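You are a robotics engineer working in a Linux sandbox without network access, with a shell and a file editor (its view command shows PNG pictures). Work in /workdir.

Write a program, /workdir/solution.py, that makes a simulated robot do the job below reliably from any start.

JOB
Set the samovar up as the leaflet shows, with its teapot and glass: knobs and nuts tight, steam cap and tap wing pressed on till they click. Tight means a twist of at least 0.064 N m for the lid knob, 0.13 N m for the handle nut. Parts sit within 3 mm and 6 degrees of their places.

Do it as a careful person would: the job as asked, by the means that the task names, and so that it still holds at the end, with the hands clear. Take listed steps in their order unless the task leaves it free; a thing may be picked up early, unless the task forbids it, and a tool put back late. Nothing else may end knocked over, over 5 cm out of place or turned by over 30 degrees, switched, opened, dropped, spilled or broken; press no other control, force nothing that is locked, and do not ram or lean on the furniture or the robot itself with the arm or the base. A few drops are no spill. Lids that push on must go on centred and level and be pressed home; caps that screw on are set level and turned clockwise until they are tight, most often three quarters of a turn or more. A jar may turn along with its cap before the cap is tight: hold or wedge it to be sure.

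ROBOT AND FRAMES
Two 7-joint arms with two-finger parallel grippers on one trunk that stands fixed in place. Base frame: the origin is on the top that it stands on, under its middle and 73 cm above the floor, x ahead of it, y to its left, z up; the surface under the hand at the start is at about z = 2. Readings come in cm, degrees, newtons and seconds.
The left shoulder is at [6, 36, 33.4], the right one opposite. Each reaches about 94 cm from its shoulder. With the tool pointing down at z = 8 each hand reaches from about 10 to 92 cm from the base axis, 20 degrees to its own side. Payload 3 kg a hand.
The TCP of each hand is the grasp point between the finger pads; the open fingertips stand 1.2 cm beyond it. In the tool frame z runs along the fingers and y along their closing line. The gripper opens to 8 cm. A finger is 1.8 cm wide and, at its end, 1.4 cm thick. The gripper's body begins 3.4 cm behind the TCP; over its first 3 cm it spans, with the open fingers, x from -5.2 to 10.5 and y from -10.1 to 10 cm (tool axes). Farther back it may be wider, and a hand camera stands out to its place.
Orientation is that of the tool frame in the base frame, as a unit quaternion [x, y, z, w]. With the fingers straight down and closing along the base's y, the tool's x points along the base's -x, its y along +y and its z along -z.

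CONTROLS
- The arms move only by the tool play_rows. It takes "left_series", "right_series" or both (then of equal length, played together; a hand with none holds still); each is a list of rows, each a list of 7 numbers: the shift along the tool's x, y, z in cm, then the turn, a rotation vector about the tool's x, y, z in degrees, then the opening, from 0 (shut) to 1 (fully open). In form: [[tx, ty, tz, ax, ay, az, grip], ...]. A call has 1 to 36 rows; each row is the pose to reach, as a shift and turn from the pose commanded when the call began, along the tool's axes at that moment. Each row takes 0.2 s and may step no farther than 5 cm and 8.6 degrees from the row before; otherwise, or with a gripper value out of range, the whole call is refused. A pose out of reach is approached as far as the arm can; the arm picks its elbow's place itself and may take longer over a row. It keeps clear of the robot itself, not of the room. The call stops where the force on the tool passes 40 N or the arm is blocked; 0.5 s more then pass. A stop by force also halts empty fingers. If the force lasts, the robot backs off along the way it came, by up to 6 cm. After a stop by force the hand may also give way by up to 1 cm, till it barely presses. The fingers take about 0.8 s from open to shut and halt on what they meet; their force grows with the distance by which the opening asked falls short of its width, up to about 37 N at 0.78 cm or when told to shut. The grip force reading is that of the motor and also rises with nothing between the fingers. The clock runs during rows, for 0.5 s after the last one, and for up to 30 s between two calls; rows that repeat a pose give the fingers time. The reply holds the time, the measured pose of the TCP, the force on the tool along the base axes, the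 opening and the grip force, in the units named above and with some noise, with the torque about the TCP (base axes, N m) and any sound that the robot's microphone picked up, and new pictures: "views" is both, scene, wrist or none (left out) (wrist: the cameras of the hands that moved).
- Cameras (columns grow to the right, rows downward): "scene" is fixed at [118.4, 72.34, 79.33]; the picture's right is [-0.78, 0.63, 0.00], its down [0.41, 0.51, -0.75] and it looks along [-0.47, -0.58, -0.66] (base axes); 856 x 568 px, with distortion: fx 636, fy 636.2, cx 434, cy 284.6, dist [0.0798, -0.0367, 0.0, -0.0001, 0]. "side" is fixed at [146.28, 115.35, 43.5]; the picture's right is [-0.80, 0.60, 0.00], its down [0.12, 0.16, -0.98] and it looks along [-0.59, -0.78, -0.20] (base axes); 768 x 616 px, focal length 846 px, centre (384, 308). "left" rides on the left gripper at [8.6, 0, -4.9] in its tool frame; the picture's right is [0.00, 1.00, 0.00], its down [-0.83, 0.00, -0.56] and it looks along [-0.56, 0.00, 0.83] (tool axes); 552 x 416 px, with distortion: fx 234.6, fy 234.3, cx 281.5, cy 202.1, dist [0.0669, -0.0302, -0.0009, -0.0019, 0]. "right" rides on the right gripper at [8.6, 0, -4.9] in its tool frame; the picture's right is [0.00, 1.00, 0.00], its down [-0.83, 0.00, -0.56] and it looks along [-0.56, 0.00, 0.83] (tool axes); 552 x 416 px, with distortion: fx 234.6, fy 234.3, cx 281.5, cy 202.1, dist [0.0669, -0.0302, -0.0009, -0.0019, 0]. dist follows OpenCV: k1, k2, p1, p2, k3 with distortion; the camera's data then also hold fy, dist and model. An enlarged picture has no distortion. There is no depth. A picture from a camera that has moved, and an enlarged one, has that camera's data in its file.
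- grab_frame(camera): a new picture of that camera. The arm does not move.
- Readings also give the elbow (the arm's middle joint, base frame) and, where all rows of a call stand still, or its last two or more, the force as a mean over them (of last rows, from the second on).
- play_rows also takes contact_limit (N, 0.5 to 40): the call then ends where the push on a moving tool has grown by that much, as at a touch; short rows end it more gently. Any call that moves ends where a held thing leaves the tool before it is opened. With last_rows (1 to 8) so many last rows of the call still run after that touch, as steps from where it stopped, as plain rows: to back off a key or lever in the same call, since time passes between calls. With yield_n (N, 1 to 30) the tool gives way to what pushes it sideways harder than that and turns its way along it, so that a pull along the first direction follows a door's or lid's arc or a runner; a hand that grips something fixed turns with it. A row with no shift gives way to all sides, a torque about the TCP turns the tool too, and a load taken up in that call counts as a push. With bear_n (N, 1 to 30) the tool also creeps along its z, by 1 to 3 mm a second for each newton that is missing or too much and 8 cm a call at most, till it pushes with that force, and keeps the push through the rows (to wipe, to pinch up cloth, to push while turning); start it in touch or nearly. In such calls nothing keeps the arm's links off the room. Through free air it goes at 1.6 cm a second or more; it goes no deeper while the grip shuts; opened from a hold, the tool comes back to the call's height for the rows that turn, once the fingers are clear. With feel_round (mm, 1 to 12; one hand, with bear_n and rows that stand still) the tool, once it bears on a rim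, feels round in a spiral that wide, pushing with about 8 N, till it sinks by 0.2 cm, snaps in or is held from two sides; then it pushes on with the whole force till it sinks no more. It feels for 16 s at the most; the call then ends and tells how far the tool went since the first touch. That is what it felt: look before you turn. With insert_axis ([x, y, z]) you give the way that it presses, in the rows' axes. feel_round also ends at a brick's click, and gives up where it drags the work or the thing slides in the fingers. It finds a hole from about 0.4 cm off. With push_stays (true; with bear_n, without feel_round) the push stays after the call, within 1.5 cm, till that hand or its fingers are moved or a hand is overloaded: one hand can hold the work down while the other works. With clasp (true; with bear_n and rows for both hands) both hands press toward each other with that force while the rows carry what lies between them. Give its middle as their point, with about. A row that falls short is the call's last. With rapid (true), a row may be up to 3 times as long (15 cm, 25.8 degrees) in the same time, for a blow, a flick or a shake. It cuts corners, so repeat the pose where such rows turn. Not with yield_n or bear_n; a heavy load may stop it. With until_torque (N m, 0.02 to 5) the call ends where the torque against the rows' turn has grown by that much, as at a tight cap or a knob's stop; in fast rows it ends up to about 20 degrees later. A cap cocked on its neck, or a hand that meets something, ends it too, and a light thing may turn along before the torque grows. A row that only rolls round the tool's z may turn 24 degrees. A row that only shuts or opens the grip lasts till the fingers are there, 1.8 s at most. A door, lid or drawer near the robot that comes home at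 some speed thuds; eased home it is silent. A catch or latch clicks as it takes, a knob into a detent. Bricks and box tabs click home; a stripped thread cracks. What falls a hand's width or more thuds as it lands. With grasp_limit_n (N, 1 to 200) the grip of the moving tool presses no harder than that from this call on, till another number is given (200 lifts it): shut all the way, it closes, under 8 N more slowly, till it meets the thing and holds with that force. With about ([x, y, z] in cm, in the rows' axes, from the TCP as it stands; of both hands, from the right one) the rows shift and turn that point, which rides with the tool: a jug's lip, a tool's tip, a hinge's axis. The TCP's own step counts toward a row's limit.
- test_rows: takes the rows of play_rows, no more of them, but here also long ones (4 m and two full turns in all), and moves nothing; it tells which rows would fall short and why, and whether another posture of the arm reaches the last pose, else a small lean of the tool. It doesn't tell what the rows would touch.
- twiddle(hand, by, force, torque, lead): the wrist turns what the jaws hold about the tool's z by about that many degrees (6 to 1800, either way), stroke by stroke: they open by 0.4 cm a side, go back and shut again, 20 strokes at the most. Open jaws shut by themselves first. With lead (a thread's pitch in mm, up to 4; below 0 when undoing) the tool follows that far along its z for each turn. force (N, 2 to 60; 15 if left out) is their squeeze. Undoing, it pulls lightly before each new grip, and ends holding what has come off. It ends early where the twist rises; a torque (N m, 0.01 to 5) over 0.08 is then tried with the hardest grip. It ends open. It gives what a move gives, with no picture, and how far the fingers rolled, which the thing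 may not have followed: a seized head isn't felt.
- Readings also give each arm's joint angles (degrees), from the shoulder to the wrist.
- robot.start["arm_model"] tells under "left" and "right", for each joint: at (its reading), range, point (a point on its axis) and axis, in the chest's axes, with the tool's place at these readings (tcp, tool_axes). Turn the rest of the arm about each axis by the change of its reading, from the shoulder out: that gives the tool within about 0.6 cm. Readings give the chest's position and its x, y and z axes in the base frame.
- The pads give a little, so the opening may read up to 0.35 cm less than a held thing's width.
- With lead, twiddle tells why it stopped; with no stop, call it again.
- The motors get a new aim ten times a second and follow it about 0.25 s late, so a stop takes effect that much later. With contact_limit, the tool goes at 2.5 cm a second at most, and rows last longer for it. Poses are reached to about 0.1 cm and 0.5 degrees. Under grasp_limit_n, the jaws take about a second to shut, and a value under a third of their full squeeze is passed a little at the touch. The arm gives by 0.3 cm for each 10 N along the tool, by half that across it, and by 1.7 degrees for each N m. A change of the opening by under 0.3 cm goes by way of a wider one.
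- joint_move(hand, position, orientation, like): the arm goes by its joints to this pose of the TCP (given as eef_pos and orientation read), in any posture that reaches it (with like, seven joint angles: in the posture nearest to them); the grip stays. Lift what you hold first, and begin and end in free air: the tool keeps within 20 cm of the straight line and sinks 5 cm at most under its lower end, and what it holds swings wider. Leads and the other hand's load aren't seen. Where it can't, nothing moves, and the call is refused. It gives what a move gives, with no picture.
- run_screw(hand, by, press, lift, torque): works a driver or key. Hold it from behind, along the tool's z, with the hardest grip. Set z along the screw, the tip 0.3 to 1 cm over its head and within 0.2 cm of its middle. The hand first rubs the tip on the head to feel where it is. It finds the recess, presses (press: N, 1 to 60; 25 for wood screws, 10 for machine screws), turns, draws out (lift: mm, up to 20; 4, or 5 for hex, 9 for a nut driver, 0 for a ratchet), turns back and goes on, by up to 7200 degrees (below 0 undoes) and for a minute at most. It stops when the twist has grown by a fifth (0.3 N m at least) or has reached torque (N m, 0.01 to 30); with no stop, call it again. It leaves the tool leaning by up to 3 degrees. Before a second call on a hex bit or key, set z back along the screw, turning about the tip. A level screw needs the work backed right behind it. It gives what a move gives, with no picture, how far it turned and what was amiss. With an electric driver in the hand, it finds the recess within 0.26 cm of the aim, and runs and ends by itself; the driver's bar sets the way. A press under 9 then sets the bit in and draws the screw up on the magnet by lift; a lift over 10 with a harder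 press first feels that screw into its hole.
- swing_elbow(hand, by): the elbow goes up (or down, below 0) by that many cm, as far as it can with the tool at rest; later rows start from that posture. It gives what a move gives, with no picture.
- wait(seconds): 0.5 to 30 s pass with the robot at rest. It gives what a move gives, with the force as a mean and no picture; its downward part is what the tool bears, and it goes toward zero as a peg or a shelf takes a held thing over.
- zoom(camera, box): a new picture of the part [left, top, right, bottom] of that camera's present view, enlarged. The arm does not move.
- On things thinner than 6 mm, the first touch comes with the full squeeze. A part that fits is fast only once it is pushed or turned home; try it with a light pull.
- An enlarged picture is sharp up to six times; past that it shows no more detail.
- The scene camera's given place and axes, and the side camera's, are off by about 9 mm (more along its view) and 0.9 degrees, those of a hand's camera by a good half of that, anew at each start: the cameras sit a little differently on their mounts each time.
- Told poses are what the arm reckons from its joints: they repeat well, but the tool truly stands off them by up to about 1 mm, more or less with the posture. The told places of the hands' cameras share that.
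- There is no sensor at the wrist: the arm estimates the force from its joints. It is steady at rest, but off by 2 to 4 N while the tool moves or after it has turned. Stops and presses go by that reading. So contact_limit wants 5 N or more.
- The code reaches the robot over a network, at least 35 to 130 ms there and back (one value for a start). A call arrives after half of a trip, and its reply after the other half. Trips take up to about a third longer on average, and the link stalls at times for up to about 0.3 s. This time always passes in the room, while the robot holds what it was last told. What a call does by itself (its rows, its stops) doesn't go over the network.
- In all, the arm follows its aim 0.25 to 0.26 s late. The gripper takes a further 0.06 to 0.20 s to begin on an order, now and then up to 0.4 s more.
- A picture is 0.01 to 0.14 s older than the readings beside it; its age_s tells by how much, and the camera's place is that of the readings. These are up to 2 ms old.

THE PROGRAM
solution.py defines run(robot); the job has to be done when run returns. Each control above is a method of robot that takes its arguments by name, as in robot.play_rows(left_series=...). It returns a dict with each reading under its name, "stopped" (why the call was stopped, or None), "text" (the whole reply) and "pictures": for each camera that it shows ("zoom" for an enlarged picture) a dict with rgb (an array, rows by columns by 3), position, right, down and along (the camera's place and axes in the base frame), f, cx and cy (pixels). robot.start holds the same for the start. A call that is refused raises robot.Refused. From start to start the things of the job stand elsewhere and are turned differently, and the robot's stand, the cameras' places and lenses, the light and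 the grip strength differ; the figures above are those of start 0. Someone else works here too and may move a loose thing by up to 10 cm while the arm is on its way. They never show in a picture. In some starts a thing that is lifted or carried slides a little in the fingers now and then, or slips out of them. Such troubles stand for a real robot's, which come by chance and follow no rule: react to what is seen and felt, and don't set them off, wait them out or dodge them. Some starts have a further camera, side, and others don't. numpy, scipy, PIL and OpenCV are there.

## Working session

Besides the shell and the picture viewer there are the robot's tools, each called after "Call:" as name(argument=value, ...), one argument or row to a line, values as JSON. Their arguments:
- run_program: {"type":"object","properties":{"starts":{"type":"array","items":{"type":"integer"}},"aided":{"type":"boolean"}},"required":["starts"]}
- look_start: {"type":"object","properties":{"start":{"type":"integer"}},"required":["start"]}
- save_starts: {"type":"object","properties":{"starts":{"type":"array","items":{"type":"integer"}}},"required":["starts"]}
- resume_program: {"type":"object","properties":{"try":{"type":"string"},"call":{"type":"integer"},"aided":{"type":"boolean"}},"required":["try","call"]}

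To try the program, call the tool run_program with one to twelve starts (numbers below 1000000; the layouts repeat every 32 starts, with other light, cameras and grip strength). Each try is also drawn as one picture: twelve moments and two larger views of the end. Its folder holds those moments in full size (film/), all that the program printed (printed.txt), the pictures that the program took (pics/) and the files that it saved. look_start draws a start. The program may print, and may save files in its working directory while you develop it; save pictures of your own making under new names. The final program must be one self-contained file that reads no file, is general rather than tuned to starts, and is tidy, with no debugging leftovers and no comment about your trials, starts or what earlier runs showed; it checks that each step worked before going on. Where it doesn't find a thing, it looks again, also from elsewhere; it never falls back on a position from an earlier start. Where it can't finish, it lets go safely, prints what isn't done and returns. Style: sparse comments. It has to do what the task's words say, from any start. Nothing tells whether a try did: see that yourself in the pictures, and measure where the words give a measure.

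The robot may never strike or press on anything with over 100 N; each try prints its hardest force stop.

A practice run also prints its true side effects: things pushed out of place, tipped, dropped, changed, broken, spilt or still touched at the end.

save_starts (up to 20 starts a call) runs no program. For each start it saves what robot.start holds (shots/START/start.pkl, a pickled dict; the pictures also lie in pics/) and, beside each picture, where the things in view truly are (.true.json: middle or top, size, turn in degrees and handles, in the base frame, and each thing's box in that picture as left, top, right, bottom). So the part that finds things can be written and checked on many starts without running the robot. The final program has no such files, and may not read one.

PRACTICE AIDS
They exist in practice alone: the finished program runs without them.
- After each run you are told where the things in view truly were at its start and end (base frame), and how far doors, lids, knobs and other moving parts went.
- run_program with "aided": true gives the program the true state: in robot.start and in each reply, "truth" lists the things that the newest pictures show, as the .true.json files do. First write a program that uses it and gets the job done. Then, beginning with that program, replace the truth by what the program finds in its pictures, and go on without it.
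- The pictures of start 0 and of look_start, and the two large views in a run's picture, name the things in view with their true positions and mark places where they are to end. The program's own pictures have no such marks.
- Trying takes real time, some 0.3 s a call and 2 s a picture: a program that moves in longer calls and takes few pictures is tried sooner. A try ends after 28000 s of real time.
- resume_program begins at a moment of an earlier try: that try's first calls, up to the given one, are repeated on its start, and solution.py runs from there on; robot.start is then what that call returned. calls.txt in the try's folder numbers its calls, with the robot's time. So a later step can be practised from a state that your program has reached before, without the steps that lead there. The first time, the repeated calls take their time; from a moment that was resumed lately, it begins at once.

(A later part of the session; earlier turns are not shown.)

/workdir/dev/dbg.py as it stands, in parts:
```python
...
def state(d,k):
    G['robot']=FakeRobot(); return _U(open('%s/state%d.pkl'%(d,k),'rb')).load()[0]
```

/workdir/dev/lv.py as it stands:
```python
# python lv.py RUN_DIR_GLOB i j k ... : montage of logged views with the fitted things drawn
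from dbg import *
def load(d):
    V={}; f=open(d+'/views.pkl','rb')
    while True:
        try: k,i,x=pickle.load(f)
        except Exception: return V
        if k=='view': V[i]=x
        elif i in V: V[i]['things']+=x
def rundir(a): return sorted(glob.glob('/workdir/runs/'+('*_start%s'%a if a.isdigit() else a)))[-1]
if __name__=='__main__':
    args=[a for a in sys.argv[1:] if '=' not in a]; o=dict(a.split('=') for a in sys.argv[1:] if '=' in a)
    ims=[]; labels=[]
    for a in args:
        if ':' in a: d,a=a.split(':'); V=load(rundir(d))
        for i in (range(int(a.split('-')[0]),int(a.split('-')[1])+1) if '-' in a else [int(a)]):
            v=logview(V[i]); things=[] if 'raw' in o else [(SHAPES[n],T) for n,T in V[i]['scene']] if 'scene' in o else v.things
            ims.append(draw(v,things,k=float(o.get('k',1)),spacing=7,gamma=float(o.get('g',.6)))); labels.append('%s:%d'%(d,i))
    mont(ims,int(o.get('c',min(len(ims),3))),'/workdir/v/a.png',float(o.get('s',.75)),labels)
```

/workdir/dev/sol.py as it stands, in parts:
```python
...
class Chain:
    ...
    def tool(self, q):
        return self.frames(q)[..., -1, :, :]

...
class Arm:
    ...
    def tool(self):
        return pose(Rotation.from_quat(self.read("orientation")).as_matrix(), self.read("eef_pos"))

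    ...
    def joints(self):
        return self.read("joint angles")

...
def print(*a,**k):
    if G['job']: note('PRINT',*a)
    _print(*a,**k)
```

View /workdir/runs/026_start12/film.png

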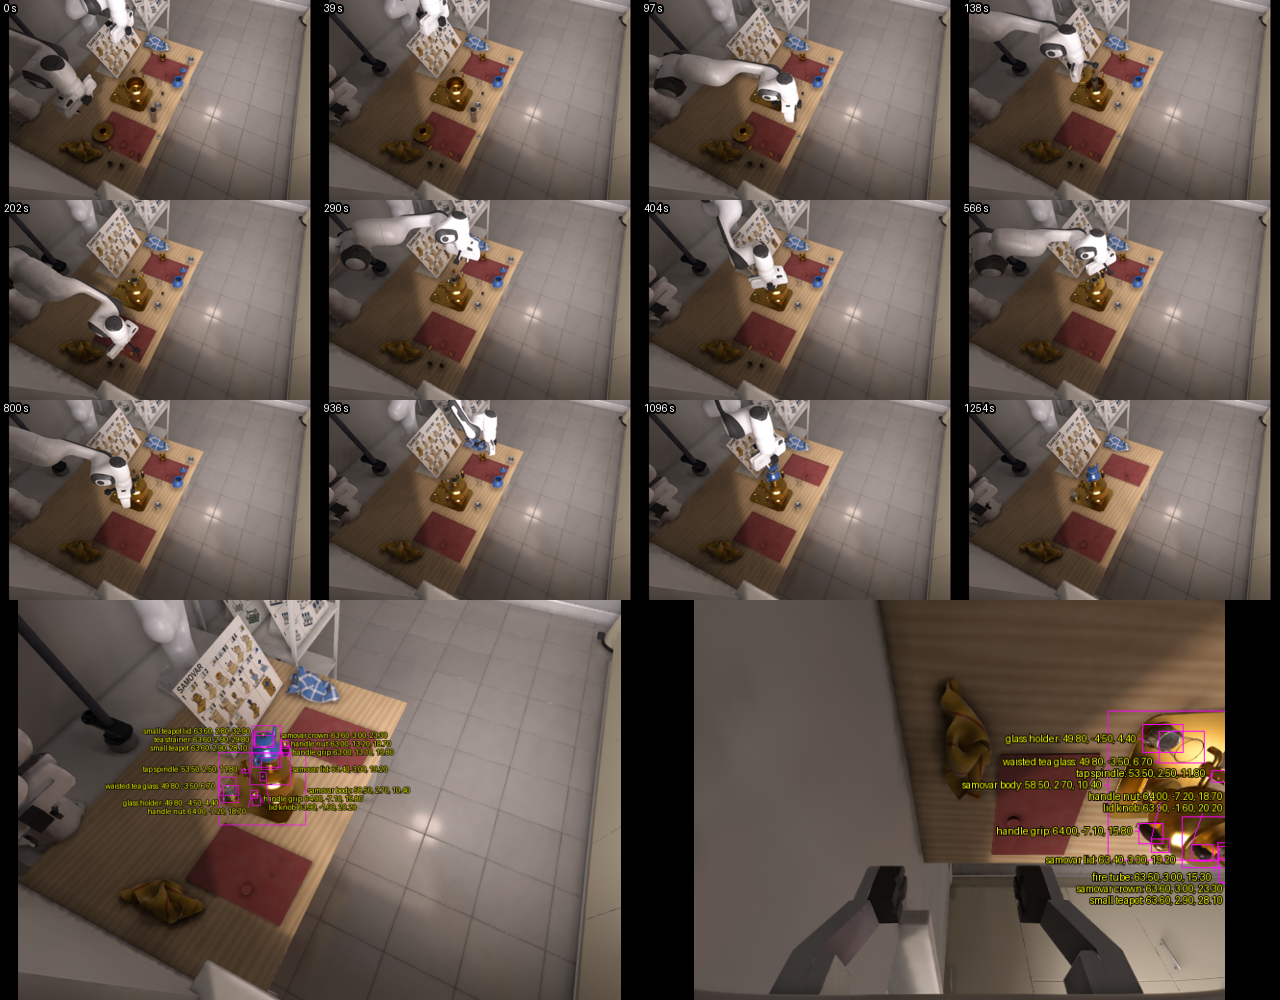

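```bash
cd /workdir; dev/lg 25 1 | cut -c1-170
```

```text
98|114 ==== STEP 1 lid
98|114 PLAN lid seat right cost 0.85 pitch 0 w 4.80 yaw -56 48 cpu 32
102|119 measure lid [0.01 0 -0.02 0 0 -0.01] at [67.61 -18.17 2.78] tilt 0.07 sup [0.66 0.56] v47,48
105|124 took [-0.05 -0.02 0.04 0.36 -0.06 -0.18] sunk 0 gap 0.06 f [-1.20 -1.40 1.90]
112|134 mate tube [0.00 0 0] 0 sup 0 v49,50
112|134 PRINT the tube is not where it was; looking again
118|145 lower [0 0.02 0.01 0.05 -0.04 0.23] f [0.30 0.40 -0.90] gap 4.86 False
130|165 SCENE  LACKS [] cpu 34.44
185|208 SCENE peg mat 0 (69,-24), cup mat 0 (69,35), body 74 (68,9) LACKS [] cpu 47.33
185|208 PLAN lid seat right cost 0.88 pitch 0 w 4.80 yaw 90 138 cpu 47
195|232 measure lid [-0.01 -0.01 -0.02 0 0 0.11] at [63.99 -19.55 2.78] tilt 0.25 sup [0.61 0.53] v91,92
198|238 took [-0.05 0.01 0.03 -0.08 -0.08 -0.20] sunk 0 gap -0.03 f [-0.10 0.10 0.60]
205|247 mate tube [0.03 -0.03 0] 0 sup 0.75 v93,94
206|247 hold 0.01 [0.01 0 -0.01 -0.04 -0.38 0.65] gap 4.77 sup 0.64 v95
209|256 lower [0.01 0.02 0.06 -0.08 -0.13 0.33] f [1.50 0.10 -0.20] gap 4.77 True
214|260 measure lid [0.02 0 0.02 0 0 0.56] at [68.16 9.22 17.77] tilt 0.14 sup [0.57 0.57] v96,97
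214|260 mate tube [-0.02 0 0.01] 0 sup 0.61 v96,97
214|260 VERIFY lid [0.01 0.02 0.89]
215|261 ==== STEP 2 cap
215|261 PLAN cap seat right cost 6.03 pitch 12 w 1.70 yaw 179 178 cpu 49
215|261 route fault 3.40
224|273 measure cap [-0.07 0 -0.02 0 0 0] at [52.57 -24.98 2.01] tilt 0.24 sup [0.71 0.68] v98,99
227|278 took [0.02 -0.04 0.02 -0.33 0.17 -0.15] sunk 0 gap -0.11 f [0.50 0.50 1.30]
228|280 route fault 1.57
235|289 mate lid [0.04 -0.01 0.05] -0.33 sup 0.67 v100,101
236|289 hold 0.04 [0 0 -0.02 -0.08 -0.60 0] gap 1.59 sup 0.76 v102
239|294 lower [0.02 0.07 0.21 0.18 0.03 0.05] f [0.30 0.10 0] gap 1.59 True
240|296 lower [-0.01 0.03 0.21 0.31 -0.32 -0.05] f [0.30 0.30 1.10] gap 1.59 True
241|298   ! play_rows [63.57 9.29 20.90] snap  9 (right hand): touch
241|298 press 15 [63.57 9.29 20.90] [-0.70 -0.10 1.30]
246|302 measure cap [-0.02 0.03 0.06 0 0 0] at [63.78 9.27 19.01] tilt 1.18 sup [0.78 0.79] v103,104
246|302 mate lid [0.01 0.02 0.01] 0 sup 0.64 v103,104
246|302 VERIFY cap [0.03 0.06 0]
247|303 ==== STEP 3 knob
247|303 PLAN knob stage [67.00 -14.61 2.80] t0 right cost 7.33 pitch -22 w 1.90 yaw 80 90 cpu 58
253|318 measure knob [0.01 0 0.06 0 0 0] at [80.47 -5.67 2.06] tilt 0.10 sup [0.75 0.80] v105,106
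256|323 took [-0.03 -0.01 0.03 -0.05 0.16 0.10] sunk 0 gap -0.13 f [-0.20 -0.40 -1.20]
262|333 lower [0 0 0.06 -0.15 0.13 -0.05] f [-1.80 0.50 3.10] gap 1.77 False
264|336 PLAN knob seat right cost 3.99 pitch 0 w 1.90 yaw 59 108 cpu 60
270|343 measure knob [0 0.02 0.03 0 0 0] at [66.99 -14.59 2.83] tilt 0.18 sup [0.61 0.71] v107,108
273|348 took [0 0.04 -0.03 0.36 0.07 0.20] sunk 0 gap -0.13 f [0.80 0.50 -0.30]
282|360 mate lid [0.00 0.01 0.02] -0.11 sup 0.65 v109,110
283|360 hold 0.04 [-0.03 0 -0.06 0.12 -0.67 0] gap 1.77 sup 0.69 v111
286|365 lower [0.04 0.02 0.36 0.05 -0.02 -0.09] f [0.00 -0.20 -0.40] gap 1.77 True
287|366 lower [0.05 0.02 0.36 0.05 -0.02 -0.09] f [-0.80 -0.20 0] gap 1.77 True
294|375 measure knob [0.00 0 0.35 0 0 0] at [68.28 13.81 19.30] tilt 0.35 sup [0.69 0.73] v112,113
294|375 mate lid [-0.15 0.03 0] 0 sup 0.69 v112,113
294|375 VERIFY knob [0.16 0.07 0]
295|376 ==== STEP 4 knob
295|376 PLAN knob stage [57.00 -17.61 2.80] t0 right cost 10.24 pitch 45 w 1.90 yaw -90 0 cpu 65
302|391 measure knob [0.02 -0.02 -0.01 0 0 0] at [79.34 2.55 1.99] tilt 0.26 sup [0.74 0.01] v114,115
302|391 PRINT the knob is not where it was; looking again
328|437 SCENE knob 82 (86,-3) LACKS [] cpu 67.23
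328|437 PLAN knob stage [57.00 -17.61 2.80] t0 right cost 8.49 pitch 37 w 1.90 yaw 209 0 cpu 70
337|453 measure knob [0.02 0.06 0.04 0 0 0.01] at [85.86 -3.38 2.04] tilt 4.21 sup [0.47 0.57] v120,121
340|458 took [-0.03 -0.01 -0.01 -0.25 0.04 0.29] sunk 0 gap -0.16 f [0.40 -1.00 1.60]
346|472 lower [0.00 0.01 0 0.06 -0.41 0.20] f [-0.70 -1.30 3.20] gap 1.74 False
348|474 PLAN knob seat right cost 2.60 pitch 0 w 1.90 yaw 10 108 cpu 72
352|480 measure knob [-0.02 -0.04 0.05 0 0 0] at [57.04 -17.59 2.85] tilt 0.42 sup [0.46 0.37] v122,123
355|485 took [-0.01 0.08 -0.04 -0.33 -0.14 -0.13] sunk 0 gap -0.22 f [2.00 1.40 -0.90]
362|494 mate lid [-0.15 -0.02 0.03] -1.47 sup 0.62 v124,125
363|494 hold 0.02 [-0.04 0.02 -0.06 0.07 -0.25 0] gap 1.68 sup 0.44 v126
366|499 lower [-0.07 0.04 0.87 0.05 0.03 0.06] f [0.30 0.50 1.40] gap 1.71 True
367|500 lower [-0.02 0.04 0.87 0.05 0.03 0.06] f [0.40 0.20 0.40] gap 1.71 True
368|517   ! play_rows [67.97 4.32 21.94] the right tool went since the first touch: [0.05, -0.31, -0.06]
369|518 lower [0.18 -0.03 0.85 -0.20 -0.02 -0.74] f [-0.70 0.70 1.10] gap 1.74 True
374|524 mate lid [0.06 -0.08 -0.02] 0.44 sup 0.42 v127,128
375|524 hold -0.03 [-0.04 -0.01 -0.05 -0.01 0.54 0] gap 1.74 sup 0.38 v129
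378|528 lower [-0.04 -0.01 0.87 -0.22 0 0.31] f [0.30 -0.80 1.40] gap 1.74 True
379|529 lower [-0.05 0.01 0.87 -0.22 0 -0.26] f [-0.40 0.10 0.40] gap 1.74 True
380|535   ! play_rows [67.49 4.28 21.18] the right tool went since the first touch: [-0.46, -0.24, -0.74]  2 (right hand): it sank and bears again, or is held from two si
381|536 lower [0 0.01 0.10 0.09 0.28 -0.26] f [-0.10 -0.60 1.60] gap 1.74 True
386|542 measure knob [0.39 -0.33 0.09 0 0 -0.01] at [67.44 4.30 19.04] tilt 0.66 sup [0.37 0.50] v130,131
386|542 mate lid [0.19 -0.02 0] 0.43 sup 0.67 v130,131
386|542 VERIFY knob [0.68 -0.19 0]
386|542 PLAN knob seat left cost 2.71 pitch 0 w 1.90 yaw -121 -111 cpu 75
396|559 measure knob [0.01 0.01 -0.04 0 0 0.01] at [67.45 4.30 19.00] tilt 1.75 sup [0.42 0.43] v132,133
399|564 took [0.01 -0.01 0.03 -0.22 0.40 0.21] sunk 0 gap -0.22 f [2.10 0.10 -2.50]
404|569 mate lid [0.03 -0.03 0.02] 0.11 sup 0.56 v134,135
405|569 hold 0.07 [-0.01 -0.02 -0.03 -0.19 -0.59 0] gap 1.68 sup 0.44 v136
408|573 lower [-0.01 -0.07 0.89 -0.30 -0.08 -0.24] f [-0.20 -1.20 0.50] gap 1.71 True
409|575 lower [0.00 -0.05 0.89 0.18 0.41 0.17] f [0.70 0.60 1.70] gap 1.71 True
410|592   ! play_rows [68.47 4.68 21.88] the left tool went since the first touch: [0.34, 0.19, -0.07]
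411|593 lower [0.13 -0.12 0.80 0.03 0.08 0.17] f [0.20 1.90 0.40] gap 1.74 True
416|598 mate lid [0.04 -0.02 0.05] 0.96 sup 0.52 v137,138
417|598 hold 0.04 [-0.06 -0.01 -0.06 -0.29 1.21 0] gap 1.74 sup 0.43 v139
420|602 lower [0.07 -0.03 0.85 0.13 -0.32 -0.25] f [0.70 -2.10 2.20] gap 1.74 True
421|603 lower [0.09 0.01 0.86 0.13 0 -0.25] f [0.20 1.00 -0.70] gap 1.74 True
422|614   ! play_rows [67.65 4.74 21.13] the left tool went since the first touch: [-0.59, 0.28, -0.74]  2 (left hand): it sank and bears again, or is held from two sides
423|616 lower [-0.01 0.01 0.10 0.13 -0.16 -0.25] f [-0.70 0.30 1.20] gap 1.74 True
428|621 measure knob [-0.30 -0.19 -0.13 0 0 -0.05] at [68.03 4.81 18.82] tilt 3.37 sup [0.31 0.33] v140,141
428|621 mate lid [0.04 0.03 0.03] 0 sup 0.70 v140,141
428|621 VERIFY knob [0.34 -0.41 0]
428|621 PLAN knob seat left cost 3.61 pitch 0 w 1.90 yaw 68 -61 cpu 78
435|633 measure knob [0.05 -0.30 0.21 0 0 0.04] at [67.72 4.81 19.04] tilt 0.93 sup [0.46 0.44] v142,143
438|638 took [-0.02 0.03 0.04 -0.16 0.03 -0.31] sunk 0 gap -0.22 f [0.30 1.40 0.50]
445|649 mate lid [0.13 0.01 0.06] 1.31 sup 0.50 v144,145
446|649 hold 0.04 [0.02 0 0 -0.09 -0.75 0] gap 1.74 sup 0.48 v146
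449|653 lower [0.00 -0.05 0.88 0.16 -0.12 -0.02] f [-0.80 1.70 0.80] gap 1.74 True
450|654 lower [-0.03 -0.06 0.88 0.16 -0.12 -0.02] f [-0.40 1.00 -0.50] gap 1.74 True
451|660   ! play_rows [67.92 4.26 21.19] the left tool went since the first touch: [-0.49, -0.21, -0.79]  2 (left hand): it sank and bears again, or is held from two side
452|661 lower [-0.01 0.01 0.08 0.05 -0.16 -0.02] f [-0.50 -0.40 0.70] gap 1.74 True
457|668 measure knob [0.01 0.45 0.04 0 0 -0.05] at [67.96 4.25 18.99] tilt 2.16 sup [0.45 0.40] v147,148
457|668 mate lid [-0.01 0 0.01] -0.06 sup 0.71 v147,148
457|668 VERIFY knob [0.44 -0.24 0]
457|668 PRINT Stopped: debug limit. Not done: knob, grip, grip, nut, nut, spindle, wing, crown, teapot, strainer, potlid, holder, glass.
461|676 END cpu 80.13
```

```bash
cd /workdir/dev; python lv.py 25:49 50 114 115 120 121 122 123 126 131 140 148 c=4 s=.62
```

```text
(no output)
```

View /workdir/v/a.png

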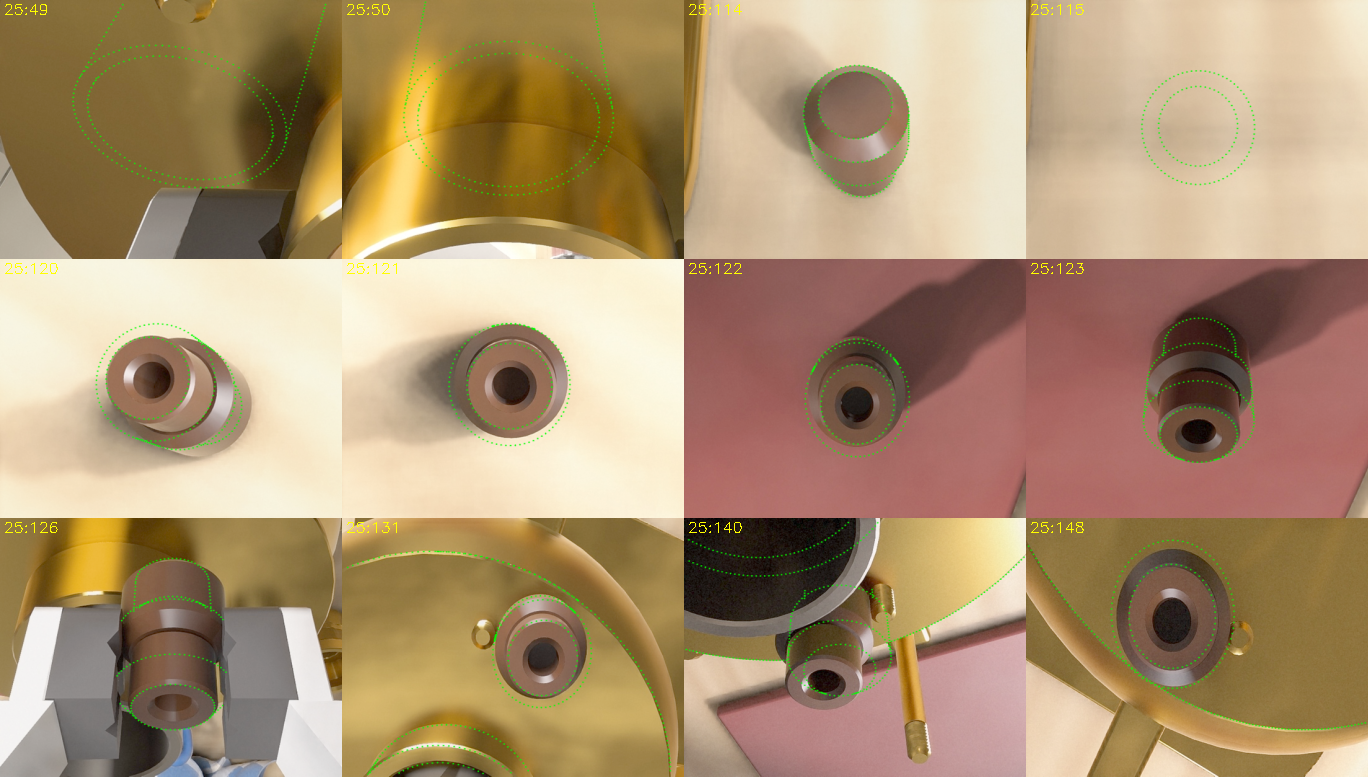

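```bash
cd /workdir/dev; sed -n 295,304p ../runs/026_start25/calls.txt; cat > /tmp/a.py <<'EOF'
from lv import *
V=load(rundir('25'))
for i in (114,115): print(V[i]['tool'],V[i]['call'])
J=state(rundir('25'),4); a=J.arms[0]
for l in open(rundir('25')+'/joints.txt'):
    r=np.array(l.split(),float)
    if 295<=r[0]<=305: T=a.chain.tool(r[3:10]); print(r[:3],T[:3,3],T[:3,2],r[-4:])
EOF
PYTHONPATH=. python /tmp/a.py; ./lg 30 7 8 | cut -c1-150;  ./lg 30 9 | cut -c1-150
```

```text
295 376.3 s wait
296 386.7 s play_rows
297 386.8 s zoom
298 388.1 s play_rows
299 389.4 s joint_move
300 390.6 s joint_move
301 391.8 s play_rows
302 391.8 s zoom
303 392.8 s play_rows
304 394.4 s play_rows
297|427 ==== STEP 7 nut
297|427 PLAN nut seat right cost 1.14 pitch 0 w 1.86 yaw -9 33 cpu 65
307|443 measure nut [0.00 -0.03 0.11 0 0 0] at [73.12 -6.03 2.11] tilt 0.17 sup [0.64 0.64] v93,94
310|448 took [0 -0.02 0.02 -0.11 0.01 -0.01] sunk 0 gap -0.02 f [-0.60 0.60 0.10]
317|458 mate body [0.07 0.10 -0.01] -0.13 sup 0.53 v95,96
318|458 hold 0.02 [0 0.01 -0.01 -0.15 -0.41 0] gap 1.84 sup 0.66 v97
321|463 lower [0.01 0 0.76 0.06 -0.22 -0.16] f [0.20 -0.60 0.40] gap 1.84 True
322|464 lower [0.02 0 0.76 0.01 -0.32 -0.13] f [-0.40 -0.30 0] gap 1.84 True
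327|471 measure nut [0.16 -0.05 0.45 0 0 0] at [47.24 12.75 18.25] tilt 1.23 sup [0.65 0.17] v98,99
327|471 mate body [0.02 -0.07 -0.08] 0.13 sup 0.49 v98,99
327|471 VERIFY nut [0.20 -0.21 0]
327|471 PRINT the nut is not on the body; looking again
349|508 SCENE  LACKS [] cpu 68.58
349|508 PLAN nut seat right cost 0.88 pitch 0 w 1.86 yaw -46 -46 cpu 69
361|526 measure nut [-0.01 -0.12 0.04 0 0 0] at [47.09 12.60 18.48] tilt 0.49 sup [0.65 0.76] v104,105
364|531 took [0 -0.02 0.06 0.09 0.21 0.01] sunk 0 gap -0.02 f [-0.70 -1.10 -1.10]
369|536 measure nut [0.01 -0.05 0.62 -2.16 -1.61 0.01] at [47.15 12.58 18.42] tilt 2.70 sup [0.68 0.58] v106,107
369|536 mate body [-0.08 0 -0.06] 0.02 sup 0.48 v106,107
369|536 VERIFY nut [0.12 -0.04 2.70]
370|538 ==== STEP 8 nut
395|570 ==== STEP 9 spindle
395|570 PLAN spindle seat left cost 3.43 pitch -18 w 1.90 yaw -60 -227 cpu 78
404|590 measure spindle [-0.11 -0.13 0.04 0 0 0] at [83.47 19.78 2.04] tilt 0.34 sup [0.57 0.55] v115,116
407|595 took [-0.02 -0.01 0.03 0.32 -0.11 0.08] sunk 0 gap -0.10 f [-0.60 -0.90 0.90]
415|608 mate body [-0.13 0.15 0] -0.34 sup 0.42 v117,118
416|608 hold 0.09 [-0.03 0 -0.01 -0.18 0.75 0] gap 1.80 sup 0.69 v119
419|615 lower [-0.05 -0.03 0.05 -0.02 0.08 0.21] f [-0.70 2.50 0.90] gap 1.80 True
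426|621 measure spindle [-0.03 -0.04 -0.01 0 0 0] at [57.71 3.31 9.69] tilt 0.35 sup [0.58 0.63] v120,121
426|621 mate body [0.00 -0.01 -0.05] 0.02 sup 0.40 v120,121
426|621 VERIFY spindle [0.06 -0.01 0]
427|624 ==== STEP 10 wing
427|624 PLAN wing seat left cost 3.42 pitch -6 w 3.10 yaw 36 92 cpu 81
434|637 measure wing [0.06 -0.10 0.09 0 0 1.15] at [75.82 33.58 2.89] tilt 0.39 sup [0.59 0.53] v122,123
437|642 took [-0.02 0 0.03 -0.11 -0.09 -0.01] sunk 0 gap 0.07 f [-0.40 -1.00 0.50]
445|653 mate spindle [0.02 0.01 -0.02] 0 sup 0.63 v124,125
446|653 hold -0.03 [0.02 0.01 0.01 -0.25 -0.42 -0.37] gap 3.17 sup 0.58 v126
449|658   ! play_rows [57.75 3.26 16.26] snap  10 (left hand): touch
449|658 lower [-0.04 -0.01 0.05 -0.02 0 0.32] f [0.50 1.10 1.40] gap 3.17 True
454|663 measure wing [-0.02 -0.01 0 0 0 -0.75] at [57.74 3.30 13.08] tilt 0.29 sup [0.57 0.63] v127,128
454|663 mate spindle [0.05 -0.32 0.01] 0 sup 0.48 v127,128
454|663 VERIFY wing [0.30 0 0.43]
454|663 PLAN wing seat right cost 1.36 pitch -12 w 3.10 yaw 92 92 cpu 82
466|681 measure wing [-0.08 -0.04 0.13 0 0 0.48] at [57.78 3.22 13.21] tilt 0.42 sup [0.64 0.62] v129,130
469|686 took [-0.04 -0.04 0.05 -0.04 -0.01 0.01] sunk 0 gap 0.03 f [-0.70 -1.00 -0.90]
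475|691 measure wing [0.20 -0.03 0.16 0 0 -0.56] at [57.80 3.21 13.24] tilt 0.29 sup [0.60 0.64] v131,132
475|691 mate spindle [-0.01 -0.16 -0.01] 0 sup 0.42 v131,132
475|691 VERIFY wing [0.37 0.16 0.52]
475|691 PLAN wing seat left cost 1.77 pitch 18 w 3.10 yaw -87 -87 cpu 83
485|707 measure wing [0.03 0.09 -0.16 0 0 0.19] at [57.71 3.23 13.07] tilt 0.48 sup [0.67 0.59] v133,134
488|713 took [-0.02 -0.07 -0.06 -0.17 0.40 -0.25] sunk 0 gap 0.03 f [2.20 0 0.90]
493|718 mate spindle [0.16 0.02 0.02] 0 sup 0.20 v135,136
493|718 PRINT the spindle is not where it was; looking again
497|726 short [0.01 -0.21 -1.04 0.94 -0.45 -0.08] [38.20 34.50 4.50 107.50 12.90 51.50 33.20]
498|727 short [-0.01 0.27 0.93 -0.36 0.36 0.06] [38.40 36.40 4.40 107.40 12.40 51.30 33.20]
499|728 PRINT the left arm was held up; looking again
503|734 lower [-0.05 0.14 1.12 0.23 0.21 0.04] f [-0.10 -0.10 0.30] gap 1.84 True
526|770 SCENE wing 59 (52,-6) t89 LACKS [] cpu 88.39
580|819 SCENE peg mat 0 (69,-24), cup mat 0 (69,34), body 52 (57,13) LACKS [] cpu 100.76
580|819 PLAN wing stage [62.00 -16.67 3.75] t90 left cost 32.90 pitch -75 w 1.90 yaw 11 -180 cpu 102
586|838 measure wing [-0.03 -0.09 -0.02 0.03 0.17 -1.85] at [49.51 -6.73 2.94] tilt 88.52 sup [0.49 0.44] v177,178
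589|843 took [0.06 0.01 -0.07 -0.17 -0.05 0.24] sunk 0 gap -0.10 f [0.00 0.90 1.10]
596|858 lower [-0.02 -0.06 0.01 0.25 0 0.12] f [-1.20 -1.20 3.10] gap 1.80 False
598|860 PRINT Stopped: debug limit. Not done: wing, crown, teapot, strainer, potlid, holder, glass.
602|869 END cpu 102.85Traceback (most recent call last):
  File "/tmp/a.py", line 1, in <module>
    from lv import *
  File "/workdir/dev/lv.py", line 2, in <module>
    from dbg import *
  File "/workdir/dev/dbg.py", line 3, in <module>
    import build; exec(compile(build.source(),'/workdir/dev/sol.py','exec')); open('/workdir/dev/sol.py','w').write(build.source())
                  ~~~~^^^^^^^^^^^^^^^^^^^^^^^^^^^^^^^^^^^^^^^^^^^^^^^^^^^^^^
  File "/workdir/dev/sol.py", line 7, in <module>
    import cv2
ModuleNotFoundError: No module named 'cv2'
```

```bash
cd /workdir/dev; python - < /tmp/a.py; python lv.py 30:98 99 117 118 127 128 106 107 c=4 s=.62
```

```text
[[-0.002  1.     0.001 80.24 ]
 [ 0.707  0.001  0.707 -7.63 ]
 [ 0.707  0.002 -0.707  8.43 ]
 [ 0.     0.     0.     1.   ]] 297
[[ 0.     1.    -0.004 79.35 ]
 [ 0.707  0.003  0.707 -0.65 ]
 [ 0.707 -0.003 -0.707  6.82 ]
 [ 0.     0.     0.     1.   ]] 302
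[295.   -1.  376.3] [61.216 15.186 26.939] [ 0.009 -0.012 -1.   ] [ 0.   -0.8  -0.1   2.67]
[296.   -1.  386.7] [80.224 -7.592  8.492] [ 0.     0.708 -0.706] [-6.6  -5.1   8.7   3.27]
[297.   -1.  386.7] [80.224 -7.592  8.492] [ 0.     0.708 -0.706] [-6.6  -5.1   8.7   3.27]
[298.   -1.  388.1] [79.283 -0.683 11.592] [-0.     0.707 -0.707] [-4.5  -6.    6.6   3.27]
[299.   -1.  389.4] [79.218 -0.63  11.524] [-0.001  0.704 -0.71 ] [-5.1  -4.8   6.9   3.27]
[300.   -1.  390.6] [79.289 -0.715 11.586] [-0.003  0.707 -0.708] [-5.2  -3.8   6.1   3.27]
[301.   -1.  391.8] [79.244 -0.598  6.759] [-0.005  0.708 -0.706] [-5.8  -3.9   7.5   3.27]
[302.   -1.  391.8] [79.244 -0.598  6.759] [-0.005  0.708 -0.706] [-5.8  -3.9   7.5   3.27]
[303.   -1.  392.8] [79.244 -0.608  6.75 ] [-0.005  0.707 -0.707] [-5.6  -3.9   7.8   4.17]
[304.   -1.  394.4] [79.298 -3.424  9.664] [ 0.002  0.708 -0.706] [-5.7  -3.6   5.5   4.17]
[305.   -1.  395.9] [79.27  -3.469 15.395] [ 0.003  0.708 -0.707] [-4.8  -4.2   6.6   4.17]
```

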